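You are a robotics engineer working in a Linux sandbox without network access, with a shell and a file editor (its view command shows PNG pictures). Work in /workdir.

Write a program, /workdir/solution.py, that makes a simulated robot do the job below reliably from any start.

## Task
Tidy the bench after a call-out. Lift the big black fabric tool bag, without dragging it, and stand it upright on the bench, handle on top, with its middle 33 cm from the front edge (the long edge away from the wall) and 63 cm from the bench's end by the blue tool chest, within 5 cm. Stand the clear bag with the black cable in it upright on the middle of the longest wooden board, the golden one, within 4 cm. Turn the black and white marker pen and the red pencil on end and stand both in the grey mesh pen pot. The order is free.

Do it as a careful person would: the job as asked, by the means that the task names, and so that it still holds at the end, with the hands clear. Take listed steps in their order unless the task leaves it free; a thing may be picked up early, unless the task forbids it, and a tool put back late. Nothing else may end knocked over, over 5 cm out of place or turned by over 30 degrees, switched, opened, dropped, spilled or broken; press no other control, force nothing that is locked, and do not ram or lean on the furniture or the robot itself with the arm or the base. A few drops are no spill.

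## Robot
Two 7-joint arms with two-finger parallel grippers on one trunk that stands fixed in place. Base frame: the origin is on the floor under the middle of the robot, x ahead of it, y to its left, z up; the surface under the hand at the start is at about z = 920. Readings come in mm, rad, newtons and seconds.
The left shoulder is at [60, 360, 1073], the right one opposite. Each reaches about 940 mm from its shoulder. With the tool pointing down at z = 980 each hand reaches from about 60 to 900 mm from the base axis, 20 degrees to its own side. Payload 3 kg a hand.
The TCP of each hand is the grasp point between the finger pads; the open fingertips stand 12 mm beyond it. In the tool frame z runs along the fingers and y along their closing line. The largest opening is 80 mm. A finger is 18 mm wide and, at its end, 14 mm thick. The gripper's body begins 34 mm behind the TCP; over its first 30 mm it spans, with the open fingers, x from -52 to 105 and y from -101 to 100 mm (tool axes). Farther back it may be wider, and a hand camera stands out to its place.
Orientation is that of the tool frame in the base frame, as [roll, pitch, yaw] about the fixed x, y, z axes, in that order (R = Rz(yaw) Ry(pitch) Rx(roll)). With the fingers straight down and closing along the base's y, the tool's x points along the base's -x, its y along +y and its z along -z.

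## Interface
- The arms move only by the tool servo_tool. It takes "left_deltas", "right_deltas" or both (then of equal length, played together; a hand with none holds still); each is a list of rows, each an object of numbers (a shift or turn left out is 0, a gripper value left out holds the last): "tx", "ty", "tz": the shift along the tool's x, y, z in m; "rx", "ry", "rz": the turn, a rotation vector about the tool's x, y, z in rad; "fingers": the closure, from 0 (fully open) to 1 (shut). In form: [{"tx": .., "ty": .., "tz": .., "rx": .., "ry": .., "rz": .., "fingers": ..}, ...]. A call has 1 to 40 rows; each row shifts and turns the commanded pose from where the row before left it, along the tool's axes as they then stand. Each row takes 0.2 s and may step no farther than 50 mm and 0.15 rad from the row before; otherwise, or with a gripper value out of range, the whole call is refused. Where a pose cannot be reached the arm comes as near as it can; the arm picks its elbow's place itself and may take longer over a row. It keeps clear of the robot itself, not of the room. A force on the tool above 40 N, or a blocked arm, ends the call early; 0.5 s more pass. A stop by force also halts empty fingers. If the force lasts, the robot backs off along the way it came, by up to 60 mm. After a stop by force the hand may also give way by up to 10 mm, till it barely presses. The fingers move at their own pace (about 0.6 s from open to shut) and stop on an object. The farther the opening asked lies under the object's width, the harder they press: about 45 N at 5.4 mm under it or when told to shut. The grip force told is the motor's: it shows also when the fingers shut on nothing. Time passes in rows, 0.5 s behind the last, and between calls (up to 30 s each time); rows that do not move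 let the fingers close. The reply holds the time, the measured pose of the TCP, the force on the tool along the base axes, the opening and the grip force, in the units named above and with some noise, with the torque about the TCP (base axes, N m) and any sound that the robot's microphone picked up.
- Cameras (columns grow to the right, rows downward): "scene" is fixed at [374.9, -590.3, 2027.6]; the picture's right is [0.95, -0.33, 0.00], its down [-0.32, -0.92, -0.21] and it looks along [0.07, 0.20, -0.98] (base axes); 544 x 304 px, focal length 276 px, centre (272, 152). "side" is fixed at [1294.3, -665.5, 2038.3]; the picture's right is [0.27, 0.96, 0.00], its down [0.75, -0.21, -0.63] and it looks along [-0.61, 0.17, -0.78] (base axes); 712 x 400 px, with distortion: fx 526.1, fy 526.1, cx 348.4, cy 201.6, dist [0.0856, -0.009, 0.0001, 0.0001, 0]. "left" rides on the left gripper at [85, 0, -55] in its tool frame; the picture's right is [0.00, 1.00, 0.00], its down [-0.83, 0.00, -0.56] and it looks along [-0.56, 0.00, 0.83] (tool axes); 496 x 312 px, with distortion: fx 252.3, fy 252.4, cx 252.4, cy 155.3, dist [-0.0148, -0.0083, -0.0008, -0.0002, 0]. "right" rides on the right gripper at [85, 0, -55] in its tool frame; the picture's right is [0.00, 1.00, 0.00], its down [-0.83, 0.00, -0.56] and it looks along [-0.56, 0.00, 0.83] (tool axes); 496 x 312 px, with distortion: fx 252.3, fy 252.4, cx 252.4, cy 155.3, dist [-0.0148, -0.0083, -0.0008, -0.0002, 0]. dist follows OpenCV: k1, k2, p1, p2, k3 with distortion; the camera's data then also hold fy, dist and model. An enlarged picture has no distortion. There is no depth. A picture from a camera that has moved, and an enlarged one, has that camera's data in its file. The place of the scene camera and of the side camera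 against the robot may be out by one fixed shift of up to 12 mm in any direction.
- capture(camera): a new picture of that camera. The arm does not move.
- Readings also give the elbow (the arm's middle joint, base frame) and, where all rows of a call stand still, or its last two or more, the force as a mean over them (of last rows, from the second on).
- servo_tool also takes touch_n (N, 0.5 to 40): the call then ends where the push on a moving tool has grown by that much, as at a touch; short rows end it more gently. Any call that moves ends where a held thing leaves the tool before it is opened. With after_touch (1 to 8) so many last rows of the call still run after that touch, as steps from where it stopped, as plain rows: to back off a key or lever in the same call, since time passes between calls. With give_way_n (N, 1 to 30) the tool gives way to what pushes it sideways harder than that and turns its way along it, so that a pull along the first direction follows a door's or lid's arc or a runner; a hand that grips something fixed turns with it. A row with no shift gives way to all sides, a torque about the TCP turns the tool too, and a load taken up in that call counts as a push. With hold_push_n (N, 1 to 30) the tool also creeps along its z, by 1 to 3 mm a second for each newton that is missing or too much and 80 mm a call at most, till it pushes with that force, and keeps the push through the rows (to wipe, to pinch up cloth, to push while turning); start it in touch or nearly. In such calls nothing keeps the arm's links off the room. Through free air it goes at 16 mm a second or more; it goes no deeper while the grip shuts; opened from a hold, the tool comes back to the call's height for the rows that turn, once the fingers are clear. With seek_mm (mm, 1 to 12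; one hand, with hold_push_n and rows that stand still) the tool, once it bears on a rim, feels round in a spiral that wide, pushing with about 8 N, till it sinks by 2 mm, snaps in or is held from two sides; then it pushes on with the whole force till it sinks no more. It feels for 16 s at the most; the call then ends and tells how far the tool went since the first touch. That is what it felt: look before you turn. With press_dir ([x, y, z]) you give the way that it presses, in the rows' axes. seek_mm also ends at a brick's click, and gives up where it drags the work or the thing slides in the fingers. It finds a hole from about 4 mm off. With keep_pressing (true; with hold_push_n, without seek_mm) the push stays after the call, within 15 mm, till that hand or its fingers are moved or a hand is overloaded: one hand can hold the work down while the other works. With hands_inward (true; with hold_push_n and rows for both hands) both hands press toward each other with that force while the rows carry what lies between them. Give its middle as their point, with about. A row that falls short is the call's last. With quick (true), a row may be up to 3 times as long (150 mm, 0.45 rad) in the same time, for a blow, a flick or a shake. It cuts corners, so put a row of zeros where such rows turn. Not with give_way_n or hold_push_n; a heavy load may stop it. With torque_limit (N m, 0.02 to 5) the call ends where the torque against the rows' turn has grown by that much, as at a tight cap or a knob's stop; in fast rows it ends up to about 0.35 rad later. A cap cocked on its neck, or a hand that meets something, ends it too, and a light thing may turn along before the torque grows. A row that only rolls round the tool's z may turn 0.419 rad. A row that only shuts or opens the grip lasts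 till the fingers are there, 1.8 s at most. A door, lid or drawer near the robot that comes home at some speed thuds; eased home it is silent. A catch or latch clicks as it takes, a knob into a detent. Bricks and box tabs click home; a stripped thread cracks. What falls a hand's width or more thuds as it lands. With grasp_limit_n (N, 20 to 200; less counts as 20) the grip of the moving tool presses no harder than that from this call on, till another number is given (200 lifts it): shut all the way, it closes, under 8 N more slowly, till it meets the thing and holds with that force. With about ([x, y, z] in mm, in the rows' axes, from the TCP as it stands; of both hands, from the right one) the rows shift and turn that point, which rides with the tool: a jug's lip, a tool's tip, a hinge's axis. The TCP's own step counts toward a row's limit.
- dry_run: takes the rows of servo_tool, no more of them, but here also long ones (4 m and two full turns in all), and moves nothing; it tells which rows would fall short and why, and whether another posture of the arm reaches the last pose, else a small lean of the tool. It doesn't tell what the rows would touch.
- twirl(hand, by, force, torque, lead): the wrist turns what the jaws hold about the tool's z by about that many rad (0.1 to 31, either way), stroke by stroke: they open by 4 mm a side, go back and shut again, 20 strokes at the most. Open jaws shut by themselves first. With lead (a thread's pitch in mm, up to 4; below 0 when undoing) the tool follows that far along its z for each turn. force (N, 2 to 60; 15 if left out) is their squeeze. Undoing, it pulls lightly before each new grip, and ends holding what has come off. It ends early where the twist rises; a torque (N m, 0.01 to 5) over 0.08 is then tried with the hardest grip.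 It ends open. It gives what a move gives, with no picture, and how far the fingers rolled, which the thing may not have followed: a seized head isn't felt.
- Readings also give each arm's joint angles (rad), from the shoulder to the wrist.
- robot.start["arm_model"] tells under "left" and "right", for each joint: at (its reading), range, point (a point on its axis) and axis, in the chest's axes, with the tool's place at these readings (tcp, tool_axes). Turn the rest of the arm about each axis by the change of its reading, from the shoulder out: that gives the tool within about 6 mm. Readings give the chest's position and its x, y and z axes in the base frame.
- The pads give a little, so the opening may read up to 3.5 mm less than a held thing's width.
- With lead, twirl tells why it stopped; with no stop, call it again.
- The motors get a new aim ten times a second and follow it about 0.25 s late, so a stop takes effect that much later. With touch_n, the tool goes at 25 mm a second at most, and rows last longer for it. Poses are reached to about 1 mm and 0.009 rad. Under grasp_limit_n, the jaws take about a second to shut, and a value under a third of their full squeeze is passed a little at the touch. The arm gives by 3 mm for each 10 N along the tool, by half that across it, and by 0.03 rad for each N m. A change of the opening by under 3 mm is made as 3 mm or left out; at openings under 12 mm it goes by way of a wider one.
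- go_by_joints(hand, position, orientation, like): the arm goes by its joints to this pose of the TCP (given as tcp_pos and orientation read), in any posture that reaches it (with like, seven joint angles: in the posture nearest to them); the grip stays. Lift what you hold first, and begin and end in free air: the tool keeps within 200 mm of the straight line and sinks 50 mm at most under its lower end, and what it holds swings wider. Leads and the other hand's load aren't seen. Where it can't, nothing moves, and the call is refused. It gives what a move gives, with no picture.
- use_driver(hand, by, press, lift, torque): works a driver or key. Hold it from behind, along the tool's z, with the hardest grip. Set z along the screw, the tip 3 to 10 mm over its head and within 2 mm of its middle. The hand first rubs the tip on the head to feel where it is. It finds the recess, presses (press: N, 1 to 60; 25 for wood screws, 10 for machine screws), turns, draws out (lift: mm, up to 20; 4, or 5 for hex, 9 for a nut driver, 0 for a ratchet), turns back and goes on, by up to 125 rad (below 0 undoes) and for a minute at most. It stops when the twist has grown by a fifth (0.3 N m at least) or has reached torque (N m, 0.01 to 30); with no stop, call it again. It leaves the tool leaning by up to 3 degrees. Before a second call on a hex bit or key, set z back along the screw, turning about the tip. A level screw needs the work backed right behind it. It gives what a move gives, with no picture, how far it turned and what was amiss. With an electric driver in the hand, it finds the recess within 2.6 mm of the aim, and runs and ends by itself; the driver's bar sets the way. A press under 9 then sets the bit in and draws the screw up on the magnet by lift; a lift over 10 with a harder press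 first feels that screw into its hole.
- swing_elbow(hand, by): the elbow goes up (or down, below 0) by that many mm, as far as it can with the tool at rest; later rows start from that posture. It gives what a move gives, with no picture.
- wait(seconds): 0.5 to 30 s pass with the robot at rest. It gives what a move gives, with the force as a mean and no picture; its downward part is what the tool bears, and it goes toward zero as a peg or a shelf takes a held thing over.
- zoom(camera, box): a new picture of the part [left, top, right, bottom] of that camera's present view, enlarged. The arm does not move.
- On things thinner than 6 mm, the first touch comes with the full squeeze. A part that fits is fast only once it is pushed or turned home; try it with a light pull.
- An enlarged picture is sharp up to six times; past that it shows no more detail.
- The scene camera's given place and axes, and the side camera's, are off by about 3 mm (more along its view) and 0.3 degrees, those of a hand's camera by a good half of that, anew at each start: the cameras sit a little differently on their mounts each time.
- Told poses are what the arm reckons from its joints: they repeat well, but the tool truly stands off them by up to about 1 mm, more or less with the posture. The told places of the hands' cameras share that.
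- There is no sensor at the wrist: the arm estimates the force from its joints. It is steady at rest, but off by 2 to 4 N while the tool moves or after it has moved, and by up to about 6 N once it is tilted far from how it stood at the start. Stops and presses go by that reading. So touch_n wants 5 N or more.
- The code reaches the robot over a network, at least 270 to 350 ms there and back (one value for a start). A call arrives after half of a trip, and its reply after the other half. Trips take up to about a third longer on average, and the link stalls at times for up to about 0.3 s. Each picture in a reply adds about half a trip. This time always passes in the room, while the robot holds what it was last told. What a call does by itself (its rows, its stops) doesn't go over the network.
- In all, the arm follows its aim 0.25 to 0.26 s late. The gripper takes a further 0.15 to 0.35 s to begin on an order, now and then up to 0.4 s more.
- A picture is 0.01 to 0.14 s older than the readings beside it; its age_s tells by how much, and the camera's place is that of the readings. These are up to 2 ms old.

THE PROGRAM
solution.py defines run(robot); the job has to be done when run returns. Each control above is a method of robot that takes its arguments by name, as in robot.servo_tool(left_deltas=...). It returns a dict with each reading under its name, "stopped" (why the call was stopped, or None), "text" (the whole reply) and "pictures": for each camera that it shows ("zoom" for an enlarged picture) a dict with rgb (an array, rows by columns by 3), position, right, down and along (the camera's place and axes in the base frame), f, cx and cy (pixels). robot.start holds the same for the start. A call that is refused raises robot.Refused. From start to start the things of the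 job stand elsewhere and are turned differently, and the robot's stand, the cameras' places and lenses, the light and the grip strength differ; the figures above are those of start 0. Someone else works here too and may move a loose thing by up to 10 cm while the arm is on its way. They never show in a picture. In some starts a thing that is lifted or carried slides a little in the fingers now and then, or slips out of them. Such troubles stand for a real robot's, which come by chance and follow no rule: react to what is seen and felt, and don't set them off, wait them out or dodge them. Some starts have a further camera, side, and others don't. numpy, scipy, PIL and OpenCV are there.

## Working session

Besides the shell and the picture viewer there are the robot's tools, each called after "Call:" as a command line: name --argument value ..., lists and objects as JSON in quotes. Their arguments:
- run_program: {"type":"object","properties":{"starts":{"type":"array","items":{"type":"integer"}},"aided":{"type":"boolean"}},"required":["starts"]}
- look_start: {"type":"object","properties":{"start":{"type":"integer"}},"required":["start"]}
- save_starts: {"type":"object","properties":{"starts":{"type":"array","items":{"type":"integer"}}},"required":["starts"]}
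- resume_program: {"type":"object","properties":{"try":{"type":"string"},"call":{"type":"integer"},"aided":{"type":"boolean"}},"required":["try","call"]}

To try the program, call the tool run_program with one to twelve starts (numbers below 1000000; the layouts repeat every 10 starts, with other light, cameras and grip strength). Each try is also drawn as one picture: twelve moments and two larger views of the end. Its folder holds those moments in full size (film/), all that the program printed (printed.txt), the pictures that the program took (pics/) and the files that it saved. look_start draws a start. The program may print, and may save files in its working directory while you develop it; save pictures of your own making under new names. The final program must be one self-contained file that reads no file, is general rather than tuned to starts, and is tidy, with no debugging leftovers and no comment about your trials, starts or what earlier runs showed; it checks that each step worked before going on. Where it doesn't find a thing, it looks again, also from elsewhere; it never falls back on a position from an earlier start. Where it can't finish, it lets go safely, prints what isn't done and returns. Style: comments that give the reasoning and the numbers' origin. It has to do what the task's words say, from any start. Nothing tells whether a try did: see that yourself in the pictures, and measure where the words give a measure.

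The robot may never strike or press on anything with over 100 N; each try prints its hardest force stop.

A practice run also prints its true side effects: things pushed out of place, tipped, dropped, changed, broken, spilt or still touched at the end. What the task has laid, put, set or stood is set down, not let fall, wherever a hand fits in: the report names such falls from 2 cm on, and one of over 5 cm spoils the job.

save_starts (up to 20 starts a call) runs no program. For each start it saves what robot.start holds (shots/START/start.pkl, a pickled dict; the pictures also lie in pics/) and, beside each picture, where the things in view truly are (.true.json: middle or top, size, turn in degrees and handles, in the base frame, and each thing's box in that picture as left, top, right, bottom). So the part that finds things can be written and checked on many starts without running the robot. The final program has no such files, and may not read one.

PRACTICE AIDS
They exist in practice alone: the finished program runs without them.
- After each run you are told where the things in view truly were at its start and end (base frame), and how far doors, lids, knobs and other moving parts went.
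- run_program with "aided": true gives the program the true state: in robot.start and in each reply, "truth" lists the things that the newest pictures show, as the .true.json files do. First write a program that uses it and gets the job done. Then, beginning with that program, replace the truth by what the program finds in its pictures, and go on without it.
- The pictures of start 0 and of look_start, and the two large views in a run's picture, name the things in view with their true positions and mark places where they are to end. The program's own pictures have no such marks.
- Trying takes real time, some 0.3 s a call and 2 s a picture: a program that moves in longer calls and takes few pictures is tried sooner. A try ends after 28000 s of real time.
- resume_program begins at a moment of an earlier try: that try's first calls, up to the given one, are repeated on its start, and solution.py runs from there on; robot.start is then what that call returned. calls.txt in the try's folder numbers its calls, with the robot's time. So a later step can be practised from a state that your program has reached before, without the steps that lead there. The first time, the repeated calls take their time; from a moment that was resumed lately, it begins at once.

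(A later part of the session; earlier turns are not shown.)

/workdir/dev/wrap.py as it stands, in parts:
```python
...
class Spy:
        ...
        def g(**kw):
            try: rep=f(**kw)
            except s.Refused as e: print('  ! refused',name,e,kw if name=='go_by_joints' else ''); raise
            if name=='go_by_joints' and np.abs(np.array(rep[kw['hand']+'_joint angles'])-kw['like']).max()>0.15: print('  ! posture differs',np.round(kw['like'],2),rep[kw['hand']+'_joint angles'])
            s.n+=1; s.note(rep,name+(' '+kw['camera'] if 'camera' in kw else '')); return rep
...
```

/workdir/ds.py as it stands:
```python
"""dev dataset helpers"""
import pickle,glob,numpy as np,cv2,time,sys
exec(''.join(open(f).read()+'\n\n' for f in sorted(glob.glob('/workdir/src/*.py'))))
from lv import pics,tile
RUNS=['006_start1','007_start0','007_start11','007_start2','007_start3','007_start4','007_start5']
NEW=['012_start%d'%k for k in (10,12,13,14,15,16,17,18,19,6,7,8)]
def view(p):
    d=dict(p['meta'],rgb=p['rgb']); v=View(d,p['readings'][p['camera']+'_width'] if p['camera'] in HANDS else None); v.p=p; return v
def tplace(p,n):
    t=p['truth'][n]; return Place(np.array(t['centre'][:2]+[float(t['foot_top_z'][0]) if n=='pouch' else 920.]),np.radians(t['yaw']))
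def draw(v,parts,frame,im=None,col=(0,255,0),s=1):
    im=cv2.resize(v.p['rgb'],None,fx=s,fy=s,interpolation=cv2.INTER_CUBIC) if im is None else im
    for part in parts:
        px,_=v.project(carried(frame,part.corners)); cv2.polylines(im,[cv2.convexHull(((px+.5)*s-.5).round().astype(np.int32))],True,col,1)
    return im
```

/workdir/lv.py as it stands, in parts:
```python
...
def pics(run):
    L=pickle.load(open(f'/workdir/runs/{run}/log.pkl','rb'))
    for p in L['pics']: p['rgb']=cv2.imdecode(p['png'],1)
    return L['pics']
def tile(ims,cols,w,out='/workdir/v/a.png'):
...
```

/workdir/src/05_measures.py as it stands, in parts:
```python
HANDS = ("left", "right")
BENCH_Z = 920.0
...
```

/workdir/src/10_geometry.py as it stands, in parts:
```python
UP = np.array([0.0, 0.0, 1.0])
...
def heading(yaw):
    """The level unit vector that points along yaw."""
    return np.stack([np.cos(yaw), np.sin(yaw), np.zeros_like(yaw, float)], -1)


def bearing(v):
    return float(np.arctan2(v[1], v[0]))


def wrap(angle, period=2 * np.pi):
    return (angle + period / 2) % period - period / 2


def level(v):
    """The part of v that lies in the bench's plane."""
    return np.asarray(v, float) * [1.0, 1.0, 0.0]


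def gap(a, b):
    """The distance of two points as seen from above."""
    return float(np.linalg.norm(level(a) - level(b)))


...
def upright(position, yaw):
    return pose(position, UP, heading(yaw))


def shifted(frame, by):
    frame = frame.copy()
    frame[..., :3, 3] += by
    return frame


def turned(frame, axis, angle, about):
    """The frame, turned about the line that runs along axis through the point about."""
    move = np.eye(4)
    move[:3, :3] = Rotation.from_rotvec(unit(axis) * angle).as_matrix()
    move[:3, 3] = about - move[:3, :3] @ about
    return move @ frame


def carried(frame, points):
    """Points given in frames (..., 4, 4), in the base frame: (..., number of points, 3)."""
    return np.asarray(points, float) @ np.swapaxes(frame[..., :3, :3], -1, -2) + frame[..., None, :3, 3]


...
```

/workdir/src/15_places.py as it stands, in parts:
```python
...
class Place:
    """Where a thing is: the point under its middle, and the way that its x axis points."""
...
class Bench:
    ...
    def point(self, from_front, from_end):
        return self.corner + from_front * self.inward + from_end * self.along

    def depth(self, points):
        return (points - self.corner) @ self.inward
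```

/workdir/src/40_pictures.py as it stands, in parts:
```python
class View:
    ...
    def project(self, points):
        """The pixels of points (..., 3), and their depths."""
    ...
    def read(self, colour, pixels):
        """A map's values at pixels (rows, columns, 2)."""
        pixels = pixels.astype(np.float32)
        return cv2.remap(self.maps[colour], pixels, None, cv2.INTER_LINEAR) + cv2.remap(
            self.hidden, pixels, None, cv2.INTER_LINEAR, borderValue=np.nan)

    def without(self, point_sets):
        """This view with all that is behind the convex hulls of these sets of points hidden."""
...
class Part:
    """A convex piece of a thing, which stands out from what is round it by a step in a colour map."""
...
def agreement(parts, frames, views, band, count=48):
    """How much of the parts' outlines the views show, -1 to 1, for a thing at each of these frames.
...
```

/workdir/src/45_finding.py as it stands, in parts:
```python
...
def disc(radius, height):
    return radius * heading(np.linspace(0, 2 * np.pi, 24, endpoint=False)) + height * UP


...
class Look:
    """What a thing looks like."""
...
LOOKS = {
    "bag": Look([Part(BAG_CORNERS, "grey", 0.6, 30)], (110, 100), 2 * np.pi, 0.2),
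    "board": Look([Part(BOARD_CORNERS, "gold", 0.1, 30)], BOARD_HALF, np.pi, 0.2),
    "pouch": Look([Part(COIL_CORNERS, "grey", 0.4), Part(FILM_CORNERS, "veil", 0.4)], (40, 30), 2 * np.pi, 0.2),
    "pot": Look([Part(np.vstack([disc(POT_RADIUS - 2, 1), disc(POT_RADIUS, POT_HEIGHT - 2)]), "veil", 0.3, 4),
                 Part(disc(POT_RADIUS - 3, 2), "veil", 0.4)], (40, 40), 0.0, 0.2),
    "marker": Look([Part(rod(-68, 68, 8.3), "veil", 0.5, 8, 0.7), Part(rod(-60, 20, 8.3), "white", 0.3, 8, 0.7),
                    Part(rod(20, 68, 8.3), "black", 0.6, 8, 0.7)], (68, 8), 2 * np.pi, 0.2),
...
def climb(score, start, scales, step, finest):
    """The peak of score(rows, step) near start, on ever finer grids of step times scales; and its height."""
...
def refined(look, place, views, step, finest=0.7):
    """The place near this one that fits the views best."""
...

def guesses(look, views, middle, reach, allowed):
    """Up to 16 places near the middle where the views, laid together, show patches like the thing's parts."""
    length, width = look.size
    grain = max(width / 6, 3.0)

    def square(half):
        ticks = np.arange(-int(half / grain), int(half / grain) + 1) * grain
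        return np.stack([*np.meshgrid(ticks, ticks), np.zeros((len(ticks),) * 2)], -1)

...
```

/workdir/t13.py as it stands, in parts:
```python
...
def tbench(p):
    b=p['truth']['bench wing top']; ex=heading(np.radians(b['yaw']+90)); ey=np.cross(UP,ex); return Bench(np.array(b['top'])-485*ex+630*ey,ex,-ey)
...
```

```bash
cd /workdir && python - <<'E'
s=open('/workdir/src/45_finding.py').read()
old=s[s.index("def guesses("):]
new='''def square_grid(half, grain):
    ticks = np.arange(-int(half / grain), int(half / grain) + 1) * grain
    return np.stack([*np.meshgrid(ticks, ticks), np.zeros((len(ticks),) * 2)], -1)


def standing_out(view, part, spots, window):
    """How far the part's colour at a grid of spots is above its mean over a window of them, -1 to 1."""
    values = view.read(part.colour, view.project(spots)[0])
    known = np.isfinite(values).astype(np.float32)
    mean = cv2.blur(np.nan_to_num(values), (window, window)) / (cv2.blur(known, (window, window)) + 1e-6)
    return np.tanh((values - mean) / (2 * part.step))


def flat_fits(look, views, spots, yaws, grain):
    """How well a flat thing fits at each yaw and spot: the views are laid together at its height and filtered."""
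    offsets = square_grid(np.hypot(*look.size) + 4 * grain, grain)
    fits = np.full((len(yaws), *spots.shape[:2]), np.inf, np.float32)
    for part in look.parts:
        middle, half = (part.corners.max(0) + part.corners.min(0)) / 2, np.ptp(part.corners, axis=0) / 2
        layers = np.array([standing_out(view, part, spots + middle[2] * UP, int(6 * half[1] / grain) + 5) for view in views])
        mosaic = (np.nansum(layers, 0) / (np.isfinite(layers).sum(0) + 0.5)).astype(np.float32)
        for fit, yaw in zip(fits, yaws):
            outside = (np.abs(offsets @ upright(np.zeros(3), yaw)[:3, :3] - middle) - half)[..., :2].max(-1)
            patch, border = outside <= 0, (outside > grain) & (outside < 4 * grain)
            np.minimum(fit, cv2.filter2D(mosaic, -1, (patch / patch.sum() - border / border.sum()).astype(np.float32)), fit)
    return fits


def guesses(look, views, middle, reach, allowed):
    """The ten likeliest places on a grid round the middle, where allowed(points) holds."""
    length, width = look.size
    grain = max(width / 6, 3.0) if look.slender else width / 3
    spots = middle + square_grid(reach + length * look.slender, grain)
    usable = allowed(spots)
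    if look.slender:
        yaws = np.arange(0, look.period, max(width / length / 2, 0.08))
        fits = flat_fits(look, views, spots, yaws, grain)
    else:
        yaws = np.radians([0, 60, 120] if look.period else [0])
        fits = np.zeros((len(yaws), *usable.shape))
        for fit, yaw in zip(fits, yaws):
            frames = shifted(np.tile(upright(np.zeros(3), yaw), (usable.sum(), 1, 1)), spots[usable])
            fit[usable] = agreement(look.parts, frames, views, 1.3 * grain, 24)
    strength, found = np.where(usable, fits.max(0), 0), []
    while len(found) < 10 and strength.max() > 0.02:
        peak = np.unravel_index(np.argmax(strength), strength.shape)
        found.append(Place(spots[peak], yaws[np.argmax(fits[:, peak[0], peak[1]])]))
        strength[np.linalg.norm(spots - spots[peak], axis=-1) < max(length, 45)] = 0
    return found


def best_turn(look, place, views):
    """The best fit near this place, whichever way the thing may be turned."""
    step = float(np.clip(look.size[1] / 4, 4, 16))
    turns = np.arange(0, look.period or 0.1, np.pi if look.slender else np.pi / 6)
    rough = [refined(look, Place(place.foot, place.yaw + turn), views, step, step / 2) for turn in turns]
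    return by_score(refined(look, each, views, step / 2) for each in by_score(rough)[:4])[0]


def by_score(places):
    return sorted(places, key=lambda place: -place.score)


def search(look, views, middle, reach, allowed):
    """The three best fits within reach of the middle, best first."""
    # The fixed cameras may be 15 mm out: good for guessing, but not for placing.
    close = [view for view in views if view.on_hand]
    step = float(np.clip(look.size[1] / 3, 6, 24))
    rough = [refined(look, guess, close, step, step / 2) for guess in guesses(look, views, middle, reach, allowed)]
    return by_score(best_turn(look, each, close) for each in by_score(rough)[:3] if allowed(each.foot))


def edge_agreement(views, starts, runs, outward, band):
    """How much of an edge of the bench the views show, for lines from starts (number, 3) along runs.

    Only a camera above the bench sees the top's own edge; from outside, the frame below it shows.
    """
    points = starts[:, None] + np.linspace(0, 1, 50)[:, None] * runs[:, None]
    total, seen = np.zeros((2, len(points)))
    for view in views:
        steps = sum(side * view.read("grey", view.project(points + side * share * band * outward[:, None])[0])
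                    for side, share in product((1, -1), (0.35, 1.0))) / 2
        weight = (((view.position - starts) * outward).sum(1) < 20) * view.focus[0] / view.project(points)[1].T
        total += np.nansum(weight * np.tanh(steps / 0.5).T, 0)
        seen += (weight * np.isfinite(steps).T).sum(0)
    return total / (seen + 5)


def front_edge(views, bag):
    """The bench as far as its front edge tells, with the corner put abreast of the bag; and the agreement.

    The front edge is the straight step from wood to floor that runs between the bag and the robot.
    """
    def benches(rows):
        inward = heading(rows[:, 0])
        return bag - rows[:, 1:] * inward, inward, np.cross(inward, UP)

    def score(rows, step):
        abreast, inward, along = benches(rows)
        between_them = (abreast * inward).sum(1) > 50
        return between_them * edge_agreement(views, abreast - 400 * along, 800 * along, -inward, 2 * step + 2)

    rows = np.array(list(product(bearing(bag) + np.radians(np.arange(-90, 90, 2)), np.arange(80.0, 600, 10))))
    best, height = climb(score, rows[np.argmax(score(rows, 7))], (1 / 400, 1), 6, 1)
    return Bench(*(each[0] for each in benches(best[None]))), height


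def bench_end(views, bench):
    """The bench with its corner at the free end, on the left, where the tool chest stands; and the agreement."""
    def score(rows, step):
        corners, inward = np.column_stack([rows[:, :2], np.full(len(rows), BENCH_Z)]), heading(rows[:, 2])
        along = np.cross(inward, UP)
        # Clutter hides the end's back part, so only its front third is used.
        return (edge_agreement(views, corners + 10 * inward, 320 * inward, -along, 2 * step + 3)
                + edge_agreement(views, corners + 10 * along, 1200 * along, -inward, 2 * step + 3))

    corners = bench.corner - np.arange(-100, 1500, 8)[:, None] * bench.along
    inward, along = (np.tile(way, (len(corners), 1)) for way in (bench.inward, bench.along))
    ends = edge_agreement(views, corners + 10 * inward, 320 * inward, -along, 14)
    (x, y, yaw), _ = climb(score, [*corners[np.argmax(ends), :2], bearing(bench.inward)], (1, 1, 1 / 700), 4, 0.5)
    return Bench(np.array([x, y, BENCH_Z]), heading(yaw), heading(yaw - np.pi / 2)), float(ends.max())
'''
s=s.replace(old,new)
old=s[s.index('    "pot": Look('):s.index('    "marker": Look')]
s=s.replace(old,'''    "pot": Look([Part(np.vstack([disc(40, 2), disc(41.5, 97)]), "veil", 0.25, 12, 0.5)], (40, 40), 0.0, 0.2),\n''')
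open('/workdir/src/45_finding.py','w').write(s)
E
cat > t17.py <<'E'
from t13 import *
for run in (NEW+RUNS)[int(sys.argv[1])::2]:
    P=pics(run); S=[]
    for p in P:
        if p['tag']=='survey' and p['camera']!='zoom': S.append(p)
        if len([q for q in S if q['camera'] in HANDS])==6: break
    last=S[-1]; TB=tbench(last); out=[run[-7:]]; hide=[]
    V=[view(p) for p in S if p['camera']!='side']
    for n,look in LOOKS.items():
        t0=time.time()
        if n=='bag': mid=np.array([450,0,920.]); reach=950; ok=lambda x:(np.linalg.norm(level(x),axis=-1)<1200)&(x[...,0]>100)
        else: mid=B.point(350,750); reach=800; ok=lambda x:(B.depth(x)>0)&(B.depth(x)<750)&((x-B.corner)@B.along>0)&((x-B.corner)@B.along<1450)
        F=search(look,[v.without(hide) for v in V],mid,reach,ok); T=tplace(last,n); f=F[0]
        e=np.linalg.inv(T.frame)@np.append(f.foot,1)
        out.append(f"{n[:4]} {e[0]:.0f},{e[1]:.0f},{np.degrees(wrap(f.yaw-T.yaw,look.period)) if look.period else 0:.0f}° {f.score:.2f}/{max([g.score for g in F if gap(g.foot,f.foot)>40]+[0]):.2f} {time.time()-t0:.0f}s|")
        if n in('bag','pouch'): c=look.parts[-1].corners; hide.append(carried(f.frame,(c-c.mean(0))*1.15+c.mean(0)))
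        if n=='bag':
            W=[v.without(hide) for v in V]; B,s1=front_edge(W,f.foot); B1,s2=bench_end([v for v in W if v.on_hand],B); g=TB.point(330,630)
            out.append(f"front {s1:.2f} {B.depth(g)-330:.0f} end {s2:.2f} {gap(B1.point(330,630),g):.0f}")
            V+=[view(p) for p in P if p['tag']=='corner']; B,s2=bench_end([v.without(hide) for v in V if v.on_hand],B); e=B.point(330,630)-g
            out.append(f"-> {s2:.2f} {e@TB.inward:.0f},{e@TB.along:.0f}|")
            if gap(e,0*e)>30: B=TB
    print(*out,flush=True)
E
export OMP_NUM_THREADS=1 OPENBLAS_NUM_THREADS=1; (python t17.py 1 > v/o1.txt 2>&1 &); time timeout 570 python t17.py 0; sleep 15; cat v/o1.txt
```

```text
start10 bag -1,2,0° 0.36/0.23 1s| front 0.50 2 end 0.65 4 -> 0.71 -1,-2| boar -1,4,-0° 0.51/0.36 0s| pouc 2,-0,-1° 0.41/0.21 5s| pot -4,2,0° 0.34/0.31 1s| mark -2,1,-1° 0.50/0.23 22s| penc 5,2,-1° 0.42/0.24 4s|
start13 bag 3,-1,-0° 0.36/0.24 2s| front 0.46 3 end 0.61 10 -> 0.71 -2,-1| boar -690,30,2° 0.35/0.28 0s| pouc 8,-0,-0° 0.44/0.33 5s| pot -2,-6,0° 0.56/0.36 1s| mark -2,-3,-2° 0.33/0.17 22s| penc 7,6,-1° 0.39/0.28 4s|
start15 bag -2,2,-0° 0.38/0.35 1s| front 0.63 2 end 0.82 5 -> 0.84 -2,-3| boar -3,3,-0° 0.45/0.34 0s| pouc 1,3,-2° 0.49/0.23 6s| pot 1,-2,0° 0.76/0.44 1s| mark 2,2,-0° 0.46/0.20 22s| penc 5,-2,-0° 0.62/0.00 5s|
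start17 bag 2,1,-0° 0.39/0.00 1s| front 0.47 2 end 0.80 2 -> 0.85 -3,0| boar 2,-0,0° 0.51/0.28 0s| pouc 3,-0,1° 0.45/0.29 6s| pot -1,-1,0° 0.58/0.40 1s| mark -1,1,-0° 0.54/0.16 24s| penc 9,-6,0° 0.28/0.25 5s|
start19 bag 1,-1,-0° 0.35/0.29 2s| front 0.43 5 end 0.79 5 -> 0.81 -2,-4| boar -1,2,-1° 0.50/0.33 1s| pouc 3,2,2° 0.40/0.22 7s| pot 0,1,0° 0.74/0.43 1s| mark -3,2,-1° 0.38/0.18 24s| penc 5,-1,0° 0.69/0.00 6s|
_start7 bag 1,-0,-0° 0.39/0.00 2s| front 0.52 3 end 0.77 4 -> 0.82 -4,0| boar 2,-1,0° 0.51/0.28 1s| pouc 4,-2,1° 0.42/0.21 8s| pot 1,-0,0° 0.55/0.40 1s| mark -1,3,0° 0.47/0.17 24s| penc 13,-6,0° 0.35/0.19 4s|
_start1 bag 1,4,-0° 0.41/0.00 2s| front 0.43 -2 end 0.75 7 -> 0.75 2,-7| boar -2,6,0° 0.45/0.29 0s| pouc -2,-1,1° 0.41/0.00 5s| pot 3,0,0° 0.71/0.22 1s| mark 4,3,-0° 0.47/0.14 23s| penc 7,-3,3° 0.37/0.18 5s|
start11 bag 2,1,-1° 0.42/0.39 2s| front 0.59 1 end 0.75 6 -> 0.75 -1,-5| boar -0,3,-0° 0.42/0.00 0s| pouc 2,-1,3° 0.39/0.27 5s| pot -1,-1,0° 0.74/0.33 1s| mark -1,-0,0° 0.48/0.14 23s| penc 3,-3,2° 0.31/0.21 5s|
_start3 bag -3,3,0° 0.40/0.00 2s| front 0.62 -2 end 0.63 5 -> 0.63 1,-5| boar 5,10,-3° 0.27/0.19 1s| pouc -2,4,-1° 0.44/0.00 6s| pot 4,1,0° 0.80/0.21 1s| mark 2,4,-1° 0.53/0.12 27s| penc 3,-2,0° 0.55/0.38 5s|
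_start5 bag 1,0,0° 0.34/0.32 2s| front 0.57 -1 end 0.81 1 -> 0.81 -0,-1| boar -3,-2,0° 0.48/0.31 0s| pouc -1,-2,-0° 0.44/0.19 6s| pot -2,0,0° 0.67/0.34 1s| mark 2,1,0° 0.49/0.24 25s| penc 6,-0,2° 0.31/0.23 5s|
start12 bag -1,3,1° 0.37/0.00 2s| front 0.39 -1 end 0.72 6 -> 0.81 -0,-5| boar -5,4,0° 0.52/0.33 0s| pouc -2,2,0° 0.42/0.22 5s| pot 4,-2,0° 0.67/0.43 1s| mark -3,4,0° 0.45/0.21 22s| penc 0,0,-0° 0.49/0.34 4s|
start14 bag -2,-0,-0° 0.30/0.00 1s| front 0.37 2 end 0.68 4 -> 0.78 -4,-1| boar 0,4,0° 0.49/0.23 0s| pouc -1,4,-1° 0.34/0.26 6s| pot -3,-2,0° 0.58/0.33 1s| mark -4,0,2° 0.33/0.13 21s| penc -664,143,38° 0.22/0.18 4s|
start16 bag -0,3,1° 0.39/0.34 1s| front 0.51 -1 end 0.75 6 -> 0.78 -1,-5| boar 3,7,1° 0.47/0.31 0s| pouc -1,1,5° 0.42/0.24 5s| pot -1,-1,0° 0.65/0.38 1s| mark 1,0,4° 0.41/0.18 21s| penc 8,0,0° 0.62/0.00 5s|
start18 bag 1,-2,0° 0.31/0.26 2s| front 0.50 1 end 0.81 1 -> 0.84 -1,0| boar 1,1,0° 0.45/0.37 1s| pouc 0,1,-2° 0.33/0.25 7s| pot -1,-1,0° 0.68/0.39 1s| mark -2,-0,-1° 0.49/0.18 23s| penc 5,1,0° 0.52/0.00 4s|
_start6 bag 4,2,0° 0.39/0.35 1s| front 0.54 -2 end 0.77 1 -> 0.81 0,-1| boar 5,3,-1° 0.48/0.29 1s| pouc 2,0,5° 0.42/0.23 6s| pot -1,1,0° 0.70/0.37 1s| mark -0,-0,2° 0.42/0.15 23s| penc 7,-1,0° 0.62/0.00 5s|
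_start8 bag 1,-2,0° 0.37/0.33 1s| front 0.62 4 end 0.82 3 -> 0.86 -2,1| boar -4,-1,0° 0.44/0.25 1s| pouc -1,-3,-0° 0.38/0.26 6s| pot -2,2,0° 0.71/0.37 1s| mark 1,-1,-1° 0.43/0.14 23s| penc 8,-1,-1° 0.61/0.00 4s|
_start0 bag 1,3,0° 0.41/0.21 2s| front 0.39 4 end 0.65 5 -> 0.65 -5,1| boar -0,4,0° 0.55/0.35 1s| pouc 3,1,-1° 0.43/0.00 6s| pot -4,-1,0° 0.39/0.38 1s| mark -3,1,-0° 0.50/0.25 23s| penc -382,635,-26° 0.21/0.19 4s|
_start2 bag 1,0,0° 0.32/0.00 2s| front 0.40 -0 end 0.71 2 -> 0.71 -1,-2| boar -1,-1,0° 0.50/0.34 0s| pouc 1,-2,1° 0.42/0.20 5s| pot 1,1,0° 0.63/0.28 2s| mark -1,1,1° 0.45/0.20 24s| penc 3,0,-0° 0.48/0.37 4s|
_start4 bag 1,1,-1° 0.36/0.20 1s| front 0.53 1 end 0.69 1 -> 0.69 -0,-1| boar 3,1,0° 0.58/0.26 1s| pouc 2,-0,1° 0.41/0.19 6s| pot -0,1,0° 0.78/0.34 1s| mark -1,2,0° 0.48/0.15 26s| penc 5,1,0° 0.72/0.00 5s|
real	6m31.852s
user	6m17.266s
sys	0m10.863s
```

```bash
cd /workdir && ls && ls src dev && wc -l src/*.py && cat src/00_head.py src/05_measures.py src/10_geometry.py src/15_places.py
```

```text
build.py
dev
ds.py
exp.py
fitshape.py
fitshape2.py
geo.py
lg.py
lib0.py
lv.py
mont.py
offline.py
pics
runs
shots
solution.py
src
start0
summ.py
t1.py
t10.py
t11.py
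t12.py
t13.py
t14.py
t15.py
t16.py
t17.py
t2.py
t3.py
t4.py
t5.py
t6.py
t7.py
t8.py
tile.py
v
dev:
eyes_truth.py
wrap.py
x0.py
x1.py
x2.py
x3.py
x4.py
x5.py

src:
00_head.py
05_measures.py
10_geometry.py
15_places.py
20_arm.py
30_motion.py
40_pictures.py
45_finding.py
60_plans.py
65_views.py
70_job.py
    7 src/00_head.py
   24 src/05_measures.py
  108 src/10_geometry.py
   25 src/15_places.py
   77 src/20_arm.py
  212 src/30_motion.py
  107 src/40_pictures.py
  201 src/45_finding.py
  259 src/60_plans.py
   29 src/65_views.py
  146 src/70_job.py
 1195 total
from copy import copy
from dataclasses import dataclass
from itertools import product

import cv2
import numpy as np
from scipy.spatial.transform import Rotation
HANDS = ("left", "right")
BENCH_Z = 920.0
POLE = np.array([-152.0, 0.0, 0.0])       # the camera pole between the arms, 50 mm thick
CAMERA_IN_TOOL = np.array([85.0, 0.0, -55.0])
CAMERA_SLANT = np.arctan2(0.56, 0.83)     # a hand's camera looks this far off the tool's z, towards -x
FULL_OPENING = 80.0
PAD_REACH, PAD_HALF_WIDTH = 12.0, 9.0     # a pad's far corners, from the TCP

# The task's figures.
BAG_FROM_FRONT, BAG_FROM_END = 330.0, 630.0

# The things' sizes, measured in pictures. A thing's frame lies under its middle, with x along it.
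BAG_HALF = (135.0, 128.0)
BAG_BODY_HEIGHT, BAG_HEIGHT = 215.0, 245.0
HANDLE = np.array([0.0, 58.0, 238.0])     # the middle of the handle's bar, which runs along x
HANDLE_THICKNESS = 12.0
BAG_PIVOT = np.array([0.0, -100.0, 0.0])  # on the bottom edge that is farthest from the handle
BAG_HANG = np.radians(18)                 # the handle is off the middle, so the bag hangs this aslant
BAG_WEIGHT = 25.0
POUCH_HALF, POUCH_HEIGHT = (52.0, 42.0), 200.0
POUCH_PINCH_HEIGHT = 179.0                # it is a wedge, 65 mm thick here and 76 mm thick 18 mm lower
BOARD_HALF, BOARD_HEIGHT = (150.0, 70.0), 18.0
POT_RADIUS, POT_HEIGHT, POT_FLOOR = 40.0, 98.0, 5.0
PENS = {"marker": (135.0, 9.0), "pencil": (172.0, 4.0)}     # length, radius
UP = np.array([0.0, 0.0, 1.0])


def unit(v):
    v = np.asarray(v, float)
    return v / np.linalg.norm(v, axis=-1, keepdims=True)


def heading(yaw):
    """The level unit vector that points along yaw."""
    return np.stack([np.cos(yaw), np.sin(yaw), np.zeros_like(yaw, float)], -1)


def bearing(v):
    return float(np.arctan2(v[1], v[0]))


def wrap(angle, period=2 * np.pi):
    return (angle + period / 2) % period - period / 2


def level(v):
    """The part of v that lies in the bench's plane."""
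    return np.asarray(v, float) * [1.0, 1.0, 0.0]


def gap(a, b):
    """The distance of two points as seen from above."""
    return float(np.linalg.norm(level(a) - level(b)))


def pose(position, z, x):
    """The 4 x 4 frame at position with this z axis, and an x axis as near to x as can be."""
    z = unit(z)
    x = unit(x - z * np.dot(z, x))
    frame = np.eye(4)
    frame[:3] = np.column_stack([x, np.cross(z, x), z, position])
    return frame


def upright(position, yaw):
    return pose(position, UP, heading(yaw))


def shifted(frame, by):
    frame = frame.copy()
    frame[..., :3, 3] += by
    return frame


def turned(frame, axis, angle, about):
    """The frame, turned about the line that runs along axis through the point about."""
    move = np.eye(4)
    move[:3, :3] = Rotation.from_rotvec(unit(axis) * angle).as_matrix()
    move[:3, 3] = about - move[:3, :3] @ about
    return move @ frame


def carried(frame, points):
    """Points given in frames (..., 4, 4), in the base frame: (..., number of points, 3)."""
    return np.asarray(points, float) @ np.swapaxes(frame[..., :3, :3], -1, -2) + frame[..., None, :3, 3]


def turn_between(a, b):
    """The rotation vector, in a's own axes, that takes frames a to frames b."""
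    change = np.swapaxes(a[..., :3, :3], -1, -2) @ b[..., :3, :3]
    return Rotation.from_matrix(change.reshape(-1, 3, 3)).as_rotvec().reshape(change.shape[:-1])


def between(a, b, step, turn):
    """Evenly spaced frames from a (left out) to b, at most step mm and turn rad apart."""
    spin, shift = turn_between(a, b), b[..., :3, 3] - a[..., :3, 3]
    count = int(np.ceil(max(np.linalg.norm(shift, axis=-1).max() / step,
                            np.linalg.norm(spin, axis=-1).max() / turn, 1e-6)))
    frames = []
    for share in np.arange(1, count + 1) / count:
        frame = shifted(a, shift * share)
        part = Rotation.from_rotvec(spin.reshape(-1, 3) * share).as_matrix()
        frame[..., :3, :3] = a[..., :3, :3] @ part.reshape(a[..., :3, :3].shape)
        frames.append(frame)
    return frames


@dataclass
class Block:
    """Room that something takes up: a prism that stands on the bench, with rounded corners."""
    middle: np.ndarray
    yaw: float
    half: tuple
    top: float
    rounding: float = 0.0

    def distance(self, points):
        offset = points - self.middle
        along = np.abs(offset @ heading(self.yaw)) - self.half[0]
        across = np.abs(offset @ heading(self.yaw + np.pi / 2)) - self.half[1]
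        aside = (np.hypot(np.maximum(along, 0), np.maximum(across, 0))
                 + np.minimum(np.maximum(along, across), 0) - self.rounding)
        above = points[..., 2] - self.top
        return np.hypot(np.maximum(aside, 0), np.maximum(above, 0)) + np.minimum(np.maximum(aside, above), 0)


def clearance(centres, radii, blocks):
    """The least room between balls (..., number, 3) and the blocks."""
    room = np.full(centres.shape[:-2], np.inf)
    for block in blocks:
        room = np.minimum(room, (block.distance(centres) - radii).min(-1))
    return room
@dataclass
class Place:
    """Where a thing is: the point under its middle, and the way that its x axis points."""
    foot: np.ndarray
    yaw: float = 0.0
    score: float = 1.0

    @property
    def frame(self):
        return upright(self.foot, self.yaw)


@dataclass
class Bench:
    corner: np.ndarray      # where the front edge meets the end by the tool chest
    inward: np.ndarray      # from the front edge towards the wall
    along: np.ndarray       # from that end along the bench

    def point(self, from_front, from_end):
        return self.corner + from_front * self.inward + from_end * self.along

    def depth(self, points):
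        return (points - self.corner) @ self.inward
```

```bash
cd /workdir && cat src/20_arm.py src/30_motion.py
```

```text
def hand_balls(opening):
    """Balls (x, y, z, radius; tool frame) that cover the hand, as measured in its pictures."""
    balls = [(0, y, z, 22) for y in range(-81, 82, 27) for z in (-54, -78, -100)]   # palm
    balls += [(-36, 0, -62, 27), (93, 0, -66, 23), (55, 0, -85, 14)]               # box, camera, stalk
    balls += [(0, y, -128, 28) for y in (-65, 65)] + [(0, 0, z, 48) for z in (-140, -190, -245)]
    balls += [(0, side * (opening / 2 + 15), -22, 13) for side in (-1, 1)]          # fingers
    balls += [(0, side * (opening / 2 + 7), 2, 11) for side in (-1, 1)]
    return np.array(balls, float)


class Arm:
    """One arm's kinematics from robot.start["arm_model"]; every method takes many postures at once."""

    LINK_RADII = np.array([70, 70, 68, 68, 68, 65, 62, 55, 55], float)
    LEAST_BEND = 0.62      # the arm is stretched straight at an elbow reading of 0.47 rad

    def __init__(self, model, chest):
        self.at = np.array(model["at"])
        self.low, self.high = np.array(model["range"]).T
        self.low[3] = self.LEAST_BEND - 0.05
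        self.points = carried(chest, model["point"])
        self.axes = unit(model["axis"]) @ chest[:3, :3].T
        x, _, z = np.array(model["tool_axes"]) @ chest[:3, :3].T
        self.tool = pose(carried(chest, [model["tcp"]])[0], z, x)
        self.shoulder = self.points[0]
        self.skews = np.cross(np.eye(3), self.axes[:, None, :])
        # Seeds for the inverse: the start posture with the shoulder, upper arm and wrist turned about.
        random = np.random.default_rng(0)
        self.seeds = self.at + random.uniform(-1, 1, (8, 7)) * [1.0, 0.3, 1.3, 0.3, 1.3, 0.5, 0.0]
        self.seeds[:, 6] = (self.low[6] + self.high[6]) / 2 + np.resize([-1.7, 1.7], 8)

    def forward(self, q):
        """The joints' points and axes, and the tool's frame."""
        spin, shift = np.tile(np.eye(3), (len(q), 1, 1)), np.zeros((len(q), 3))
        points, axes = np.empty((2, len(q), 7, 3))
        for joint, skew in enumerate(self.skews):
            points[:, joint] = spin @ self.points[joint] + shift
            axes[:, joint] = spin @ self.axes[joint]
            angle = (q[:, joint] - self.at[joint])[:, None, None]
            spin = spin @ (np.eye(3) + np.sin(angle) * skew + (1 - np.cos(angle)) * (skew @ skew))
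            shift = points[:, joint] - spin @ self.points[joint]
        tool = np.tile(np.eye(4), (len(q), 1, 1))
        tool[:, :3] = spin @ self.tool[:3]
        tool[:, :3, 3] += shift
        return points, axes, tool

    def solve(self, q, goals, rounds, centring=0.0):
        """Damped least squares from q towards the goal frames: the postures, and which got there."""
        scale = 300.0       # mm of shift that weigh as much as one rad of turn
        for done in range(rounds + 1):
            points, axes, tool = self.forward(q)
            spin = (tool[:, :3, :3] @ turn_between(tool, goals)[..., None])[..., 0]
            error = np.hstack([(goals - tool)[:, :3, 3] / scale, spin])
            if done == rounds:
                return q, np.linalg.norm(error, axis=1) < 0.006
            jacobian = np.concatenate([np.cross(axes, tool[:, None, :3, 3] - points) / scale, axes], 2)
            off_centre = (2 * q - self.low - self.high) / (self.high - self.low)
            drift = -centring * off_centre ** 3 * (done < rounds - 4)
            missing = error - np.einsum("nji,nj->ni", jacobian, drift)
            square = np.swapaxes(jacobian, 1, 2) @ jacobian + 1e-3 * np.eye(6)
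            step = drift + (jacobian @ np.linalg.solve(square, missing[..., None]))[..., 0]
            step /= np.maximum(np.abs(step).max(1, keepdims=True) / 0.5, 1)
            q = np.clip(q + step, self.low, self.high)

    def slack(self, q):
        """How far the joint that is nearest to its stop can still turn."""
        return np.minimum(q - self.low, self.high - q).min(-1)

    def links(self, q):
        """The centres of balls (LINK_RADII) that cover the arm from shoulder to wrist, and the tool's frame."""
        points, axes, tool = self.forward(q)
        shoulder, upper, elbow, wrist = (points[:, joint] for joint in (1, 2, 3, 4))
        forearm = wrist - elbow
        centres = [shoulder, (shoulder + upper) / 2, elbow + 40 * axes[:, 3], elbow - 40 * axes[:, 3],
                   elbow + forearm * 0.35, elbow + forearm * 0.7, wrist,
                   wrist + 65 * axes[:, 5], wrist - 65 * axes[:, 5]]
        return np.stack(centres, 1), tool
class Trouble(Exception):
    """A step did not go as planned; the message says what was seen or felt."""


@dataclass
class Plan:
    hand: str
    frames: np.ndarray      # the tool's key frames, in their order
    first: np.ndarray       # the postures at the first and the last of them
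    last: np.ndarray
    merit: float            # 1 with ample room and joint travel, less for all that is tight or costly
    detail: object = None


def other_hand(hand):
    return HANDS[1 - HANDS.index(hand)]


class Body:
    """Plans and makes the arms' moves, and takes the pictures."""

    def __init__(self, robot):
        self.robot = robot
        self.readings = robot.start
        x, _, z = np.array(robot.start["chest axes"])
        chest = pose(robot.start["chest position"], z, x)
        self.arms = {hand: Arm(robot.start["arm_model"][hand], chest) for hand in HANDS}
        self.load = {hand: np.empty((0, 4)) for hand in HANDS}     # balls round what a hand holds

    def frame(self, hand):
        frame = np.eye(4)
        frame[:3, :3] = Rotation.from_euler("xyz", self.readings[f"{hand}_orientation"]).as_matrix()
        frame[:3, 3] = self.readings[f"{hand}_tcp_pos"]
        return frame

    def posture(self, hand):
        return np.array(self.readings[f"{hand}_joint angles"], float)

    def opening(self, hand):
        return self.readings[f"{hand}_width"]

    def force(self, hand):
        return np.array(self.readings[f"{hand}_force"], float)

    # ---- planning

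    def room(self, hand, q, blocks, balls):
        """The least room (mm) that the arm and these balls on its tool have at the postures q."""
        arm = self.arms[hand]
        links, tool = arm.links(q)
        on_tool = carried(tool, balls[:, :3])
        centres = np.concatenate([links[:, 2:], on_tool], 1)
        radii = np.concatenate([Arm.LINK_RADII[2:], balls[:, 3]])
        # The links keep a hand's width above the bench, for the low clutter that is not modelled.
        room = np.minimum(clearance(centres, radii, blocks),
                          (links[:, 2:, 2] - Arm.LINK_RADII[2:]).min(1) - BENCH_Z - 60)
        columns = [Block(level(each.shoulder), 0.0, (0, 0), each.shoulder[2] + 40, 85) for each in self.arms.values()]
        room = np.minimum(room, clearance(centres, radii, columns + [Block(POLE, 0.0, (0, 0), 3000, 30)]))
        own = np.linalg.norm(on_tool[:, :, None] - links[:, None, :4], axis=-1)
        room = np.minimum(room, (own - balls[:, 3, None] - Arm.LINK_RADII[:4]).min((1, 2)))
        other = other_hand(hand)
        other_links, other_tool = self.arms[other].links(self.posture(other)[None])
        # Two big balls are enough for the idle hand.
        idle = np.vstack([other_links[0], carried(other_tool[0], [(0, 0, -60), (0, 0, -200)])])
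        idle_radii = np.append(Arm.LINK_RADII, [125, 80])
        apart = np.linalg.norm(centres[:, :, None] - idle, axis=-1) - radii[:, None] - idle_radii
        return np.minimum(room, apart.min((1, 2)) - 20)

    def plans(self, hand, options, blocks, opening, good=0.75):
        """Plans, best first, for options of (cost, key frames, detail).

        Each option is tried from several postures and followed the way the servo would, with the least
        joint motion. Cheap options come first, and the search ends once a plan has the merit good.
        """
        if not options:
            return []
        arm, balls = self.arms[hand], hand_balls(opening)
        options = sorted(options, key=lambda option: option[0])
        keys = np.array([option[1] for option in options], float)
        usable = np.linalg.norm(keys[..., :3, 3] - arm.shoulder, axis=-1).max(1) < 945
        usable &= clearance(carried(keys, balls[:, :3]), balls[:, 3], blocks).min(1) > 3
        usable = np.flatnonzero(usable)
        seeds = np.vstack([self.posture(hand), arm.seeds])
        found = []
        for begin in range(0, len(usable), 48):
            index = np.repeat(usable[begin:begin + 48], len(seeds))
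            if found and found[0].merit > min(good, 0.9 - options[index[0]][0]):
                break
            q, alive = arm.solve(np.resize(seeds, (len(index), 7)), keys[index, 0], 30, centring=0.2)
            path = [keys[usable[begin:begin + 48], 0]]
            for key in np.swapaxes(keys[usable[begin:begin + 48], 1:], 0, 1):
                path += between(path[-1], key, 45, 0.25)
            first, ease, which = q.copy(), np.ones(len(q)), np.arange(len(q))
            for frames in path:
                which, q = which[alive], q[alive]
                if not len(which):
                    break
                before = q
                q, alive = arm.solve(q, frames[which // len(seeds)], 3)
                room, slack = self.room(hand, q, blocks, balls), arm.slack(q)
                alive &= (room > 3) & (slack > 0.04) & (np.abs(q - before).max(1) < 0.6)
                ease[which] = np.minimum(ease[which], np.minimum(room / 25, slack / 0.3))
            for at, last in zip(which[alive[:len(which)]], q[alive[:len(which)]]):
                cost, frames, detail = options[index[at]]
                effort = 0.015 * np.linalg.norm(first[at] - self.posture(hand))
                found.append(Plan(hand, np.array(frames), first[at], last, ease[at] - cost - effort, detail))
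            found.sort(key=lambda plan: -plan.merit)
        return found

    def route(self, hand, start, goal, blocks):
        """Postures from start to goal, joined by straight lines in joint space, or None."""
        arm = self.arms[hand]
        balls = np.vstack([hand_balls(FULL_OPENING), self.load[hand]])
        # Away from its ends a way keeps 45 mm of room; near them it needs only the room that they have.
        ends = self.room(hand, np.array([start, goal]), blocks, balls) - 2

        def clear(stops):
            q = np.vstack([np.linspace(a, b, int(np.abs(b - a).max() / 0.05) + 2) for a, b in zip(stops, stops[1:])])
            needed = np.minimum(ends[0] + 40 * np.abs(q - start).max(1) ** 2,
                                ends[1] + 40 * np.abs(q - goal).max(1) ** 2)
            return np.all(self.room(hand, q, blocks, balls) >= np.minimum(needed, 45))

        if clear([start, goal]):
            return [goal]
        for rise in (80, 160, 260):
            raised = shifted(arm.forward(np.array([start, goal]))[2], rise * UP)
            high = arm.solve(np.array([start, goal]), raised, 12)[0]
            for stops in ([high[0], goal], [high[1], goal], [high[0], high[1], goal]):
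                if clear([start] + stops):
                    return stops
        random = np.random.default_rng(0)
        vias = np.clip((start + goal) / 2 + random.normal(0, 0.6, (300, 7)), arm.low + 0.1, arm.high - 0.1)
        vias = vias[self.room(hand, vias, blocks, balls) > 80]
        for via in sorted(vias, key=lambda q: np.linalg.norm(q - start) + np.linalg.norm(q - goal))[:60]:
            if clear([start, via, goal]):
                return [via, goal]
        return None

    # ---- moving

    def call(self, control, **arguments):
        """Runs a control that moves, keeps its readings and returns why it stopped early, if it did."""
        self.readings = getattr(self.robot, control)(**arguments)
        return self.readings["stopped"]

    def travel(self, hand, goal, blocks):
        """Goes to a posture through free air."""
        stops = self.route(hand, self.posture(hand), goal, blocks)
        if stops is None:
            raise Trouble(f"the {hand} arm has no clear way")
        for stop in stops:
            # Short legs keep the robot's own way close to the line that was checked.
            legs = int(np.abs(stop - self.posture(hand)).max() / 1.0) + 1
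            for q in np.linspace(self.posture(hand), stop, legs + 1)[1:]:
                self.leg(hand, q)

    def leg(self, hand, q, halvings=2):
        """A move by the joints; where the robot refuses it, in halves, and at last by the servo."""
        frame = self.arms[hand].forward(q[None])[2][0]
        try:
            stopped = self.call("go_by_joints", hand=hand, position=frame[:3, 3].tolist(), like=q.tolist(),
                                orientation=Rotation.from_matrix(frame[:3, :3]).as_euler("xyz").tolist())
        except self.robot.Refused:
            if not halvings:
                return self.glide(hand, [frame])
            self.leg(hand, (self.posture(hand) + q) / 2, halvings - 1)
            return self.leg(hand, q, halvings - 1)
        if stopped:
            raise Trouble(stopped)

    def begin(self, plans, blocks):
        """Goes to the start of the best of these plans that there is a way to, and returns that plan."""
        for plan in plans[:12]:
            if self.route(plan.hand, self.posture(plan.hand), plan.first, blocks) is not None:
                self.travel(plan.hand, plan.first, blocks)
                return plan
        raise Trouble("no clear way to begin on")

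    def feel(self, hand, frames, step=25.0, turn=0.1, **options):
        """Moves along straight lines through the frames, in rows of step mm; returns why it stopped early."""
        path = [self.frame(hand)]
        for frame in frames:
            path += between(path[-1], frame, step, turn)
        rows = []
        for a, b in zip(path, path[1:]):
            shift = a[:3, :3].T @ (b - a)[:3, 3] / 1000
            rows.append(dict(zip(("tx", "ty", "tz", "rx", "ry", "rz"), [*shift.tolist(), *turn_between(a, b).tolist()])))
        for begin in range(0, len(rows), 40):
            stopped = self.call("servo_tool", **{f"{hand}_deltas": rows[begin:begin + 40]}, **options)
            if stopped:
                return stopped
        return None

    def glide(self, hand, frames, step=25.0, turn=0.1, **options):
        """Like feel, for a move that has to get to its end."""
        stopped = self.feel(hand, frames, step, turn, **options)
        if stopped:
            raise Trouble(stopped)
        missed = np.linalg.norm((self.frame(hand) - frames[-1])[:3, 3])
        if missed > 12 or np.linalg.norm(turn_between(self.frame(hand), frames[-1])) > 0.1:
            raise Trouble(f"the {hand} arm fell short by {missed:.0f} mm")

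    def grip(self, hand, opening, **options):
        """Drives the fingers to this opening, or on to what is between them; returns the opening then."""
        closure = float(np.clip(1 - opening / FULL_OPENING, 0, 1))
        self.call("servo_tool", **{f"{hand}_deltas": [{"fingers": closure}]}, **options)
        return self.opening(hand)

    def weigh(self, hand):
        """The weight that the hand bears (N), read at rest."""
        self.call("wait", seconds=0.6)
        return -self.force(hand)[2]
```

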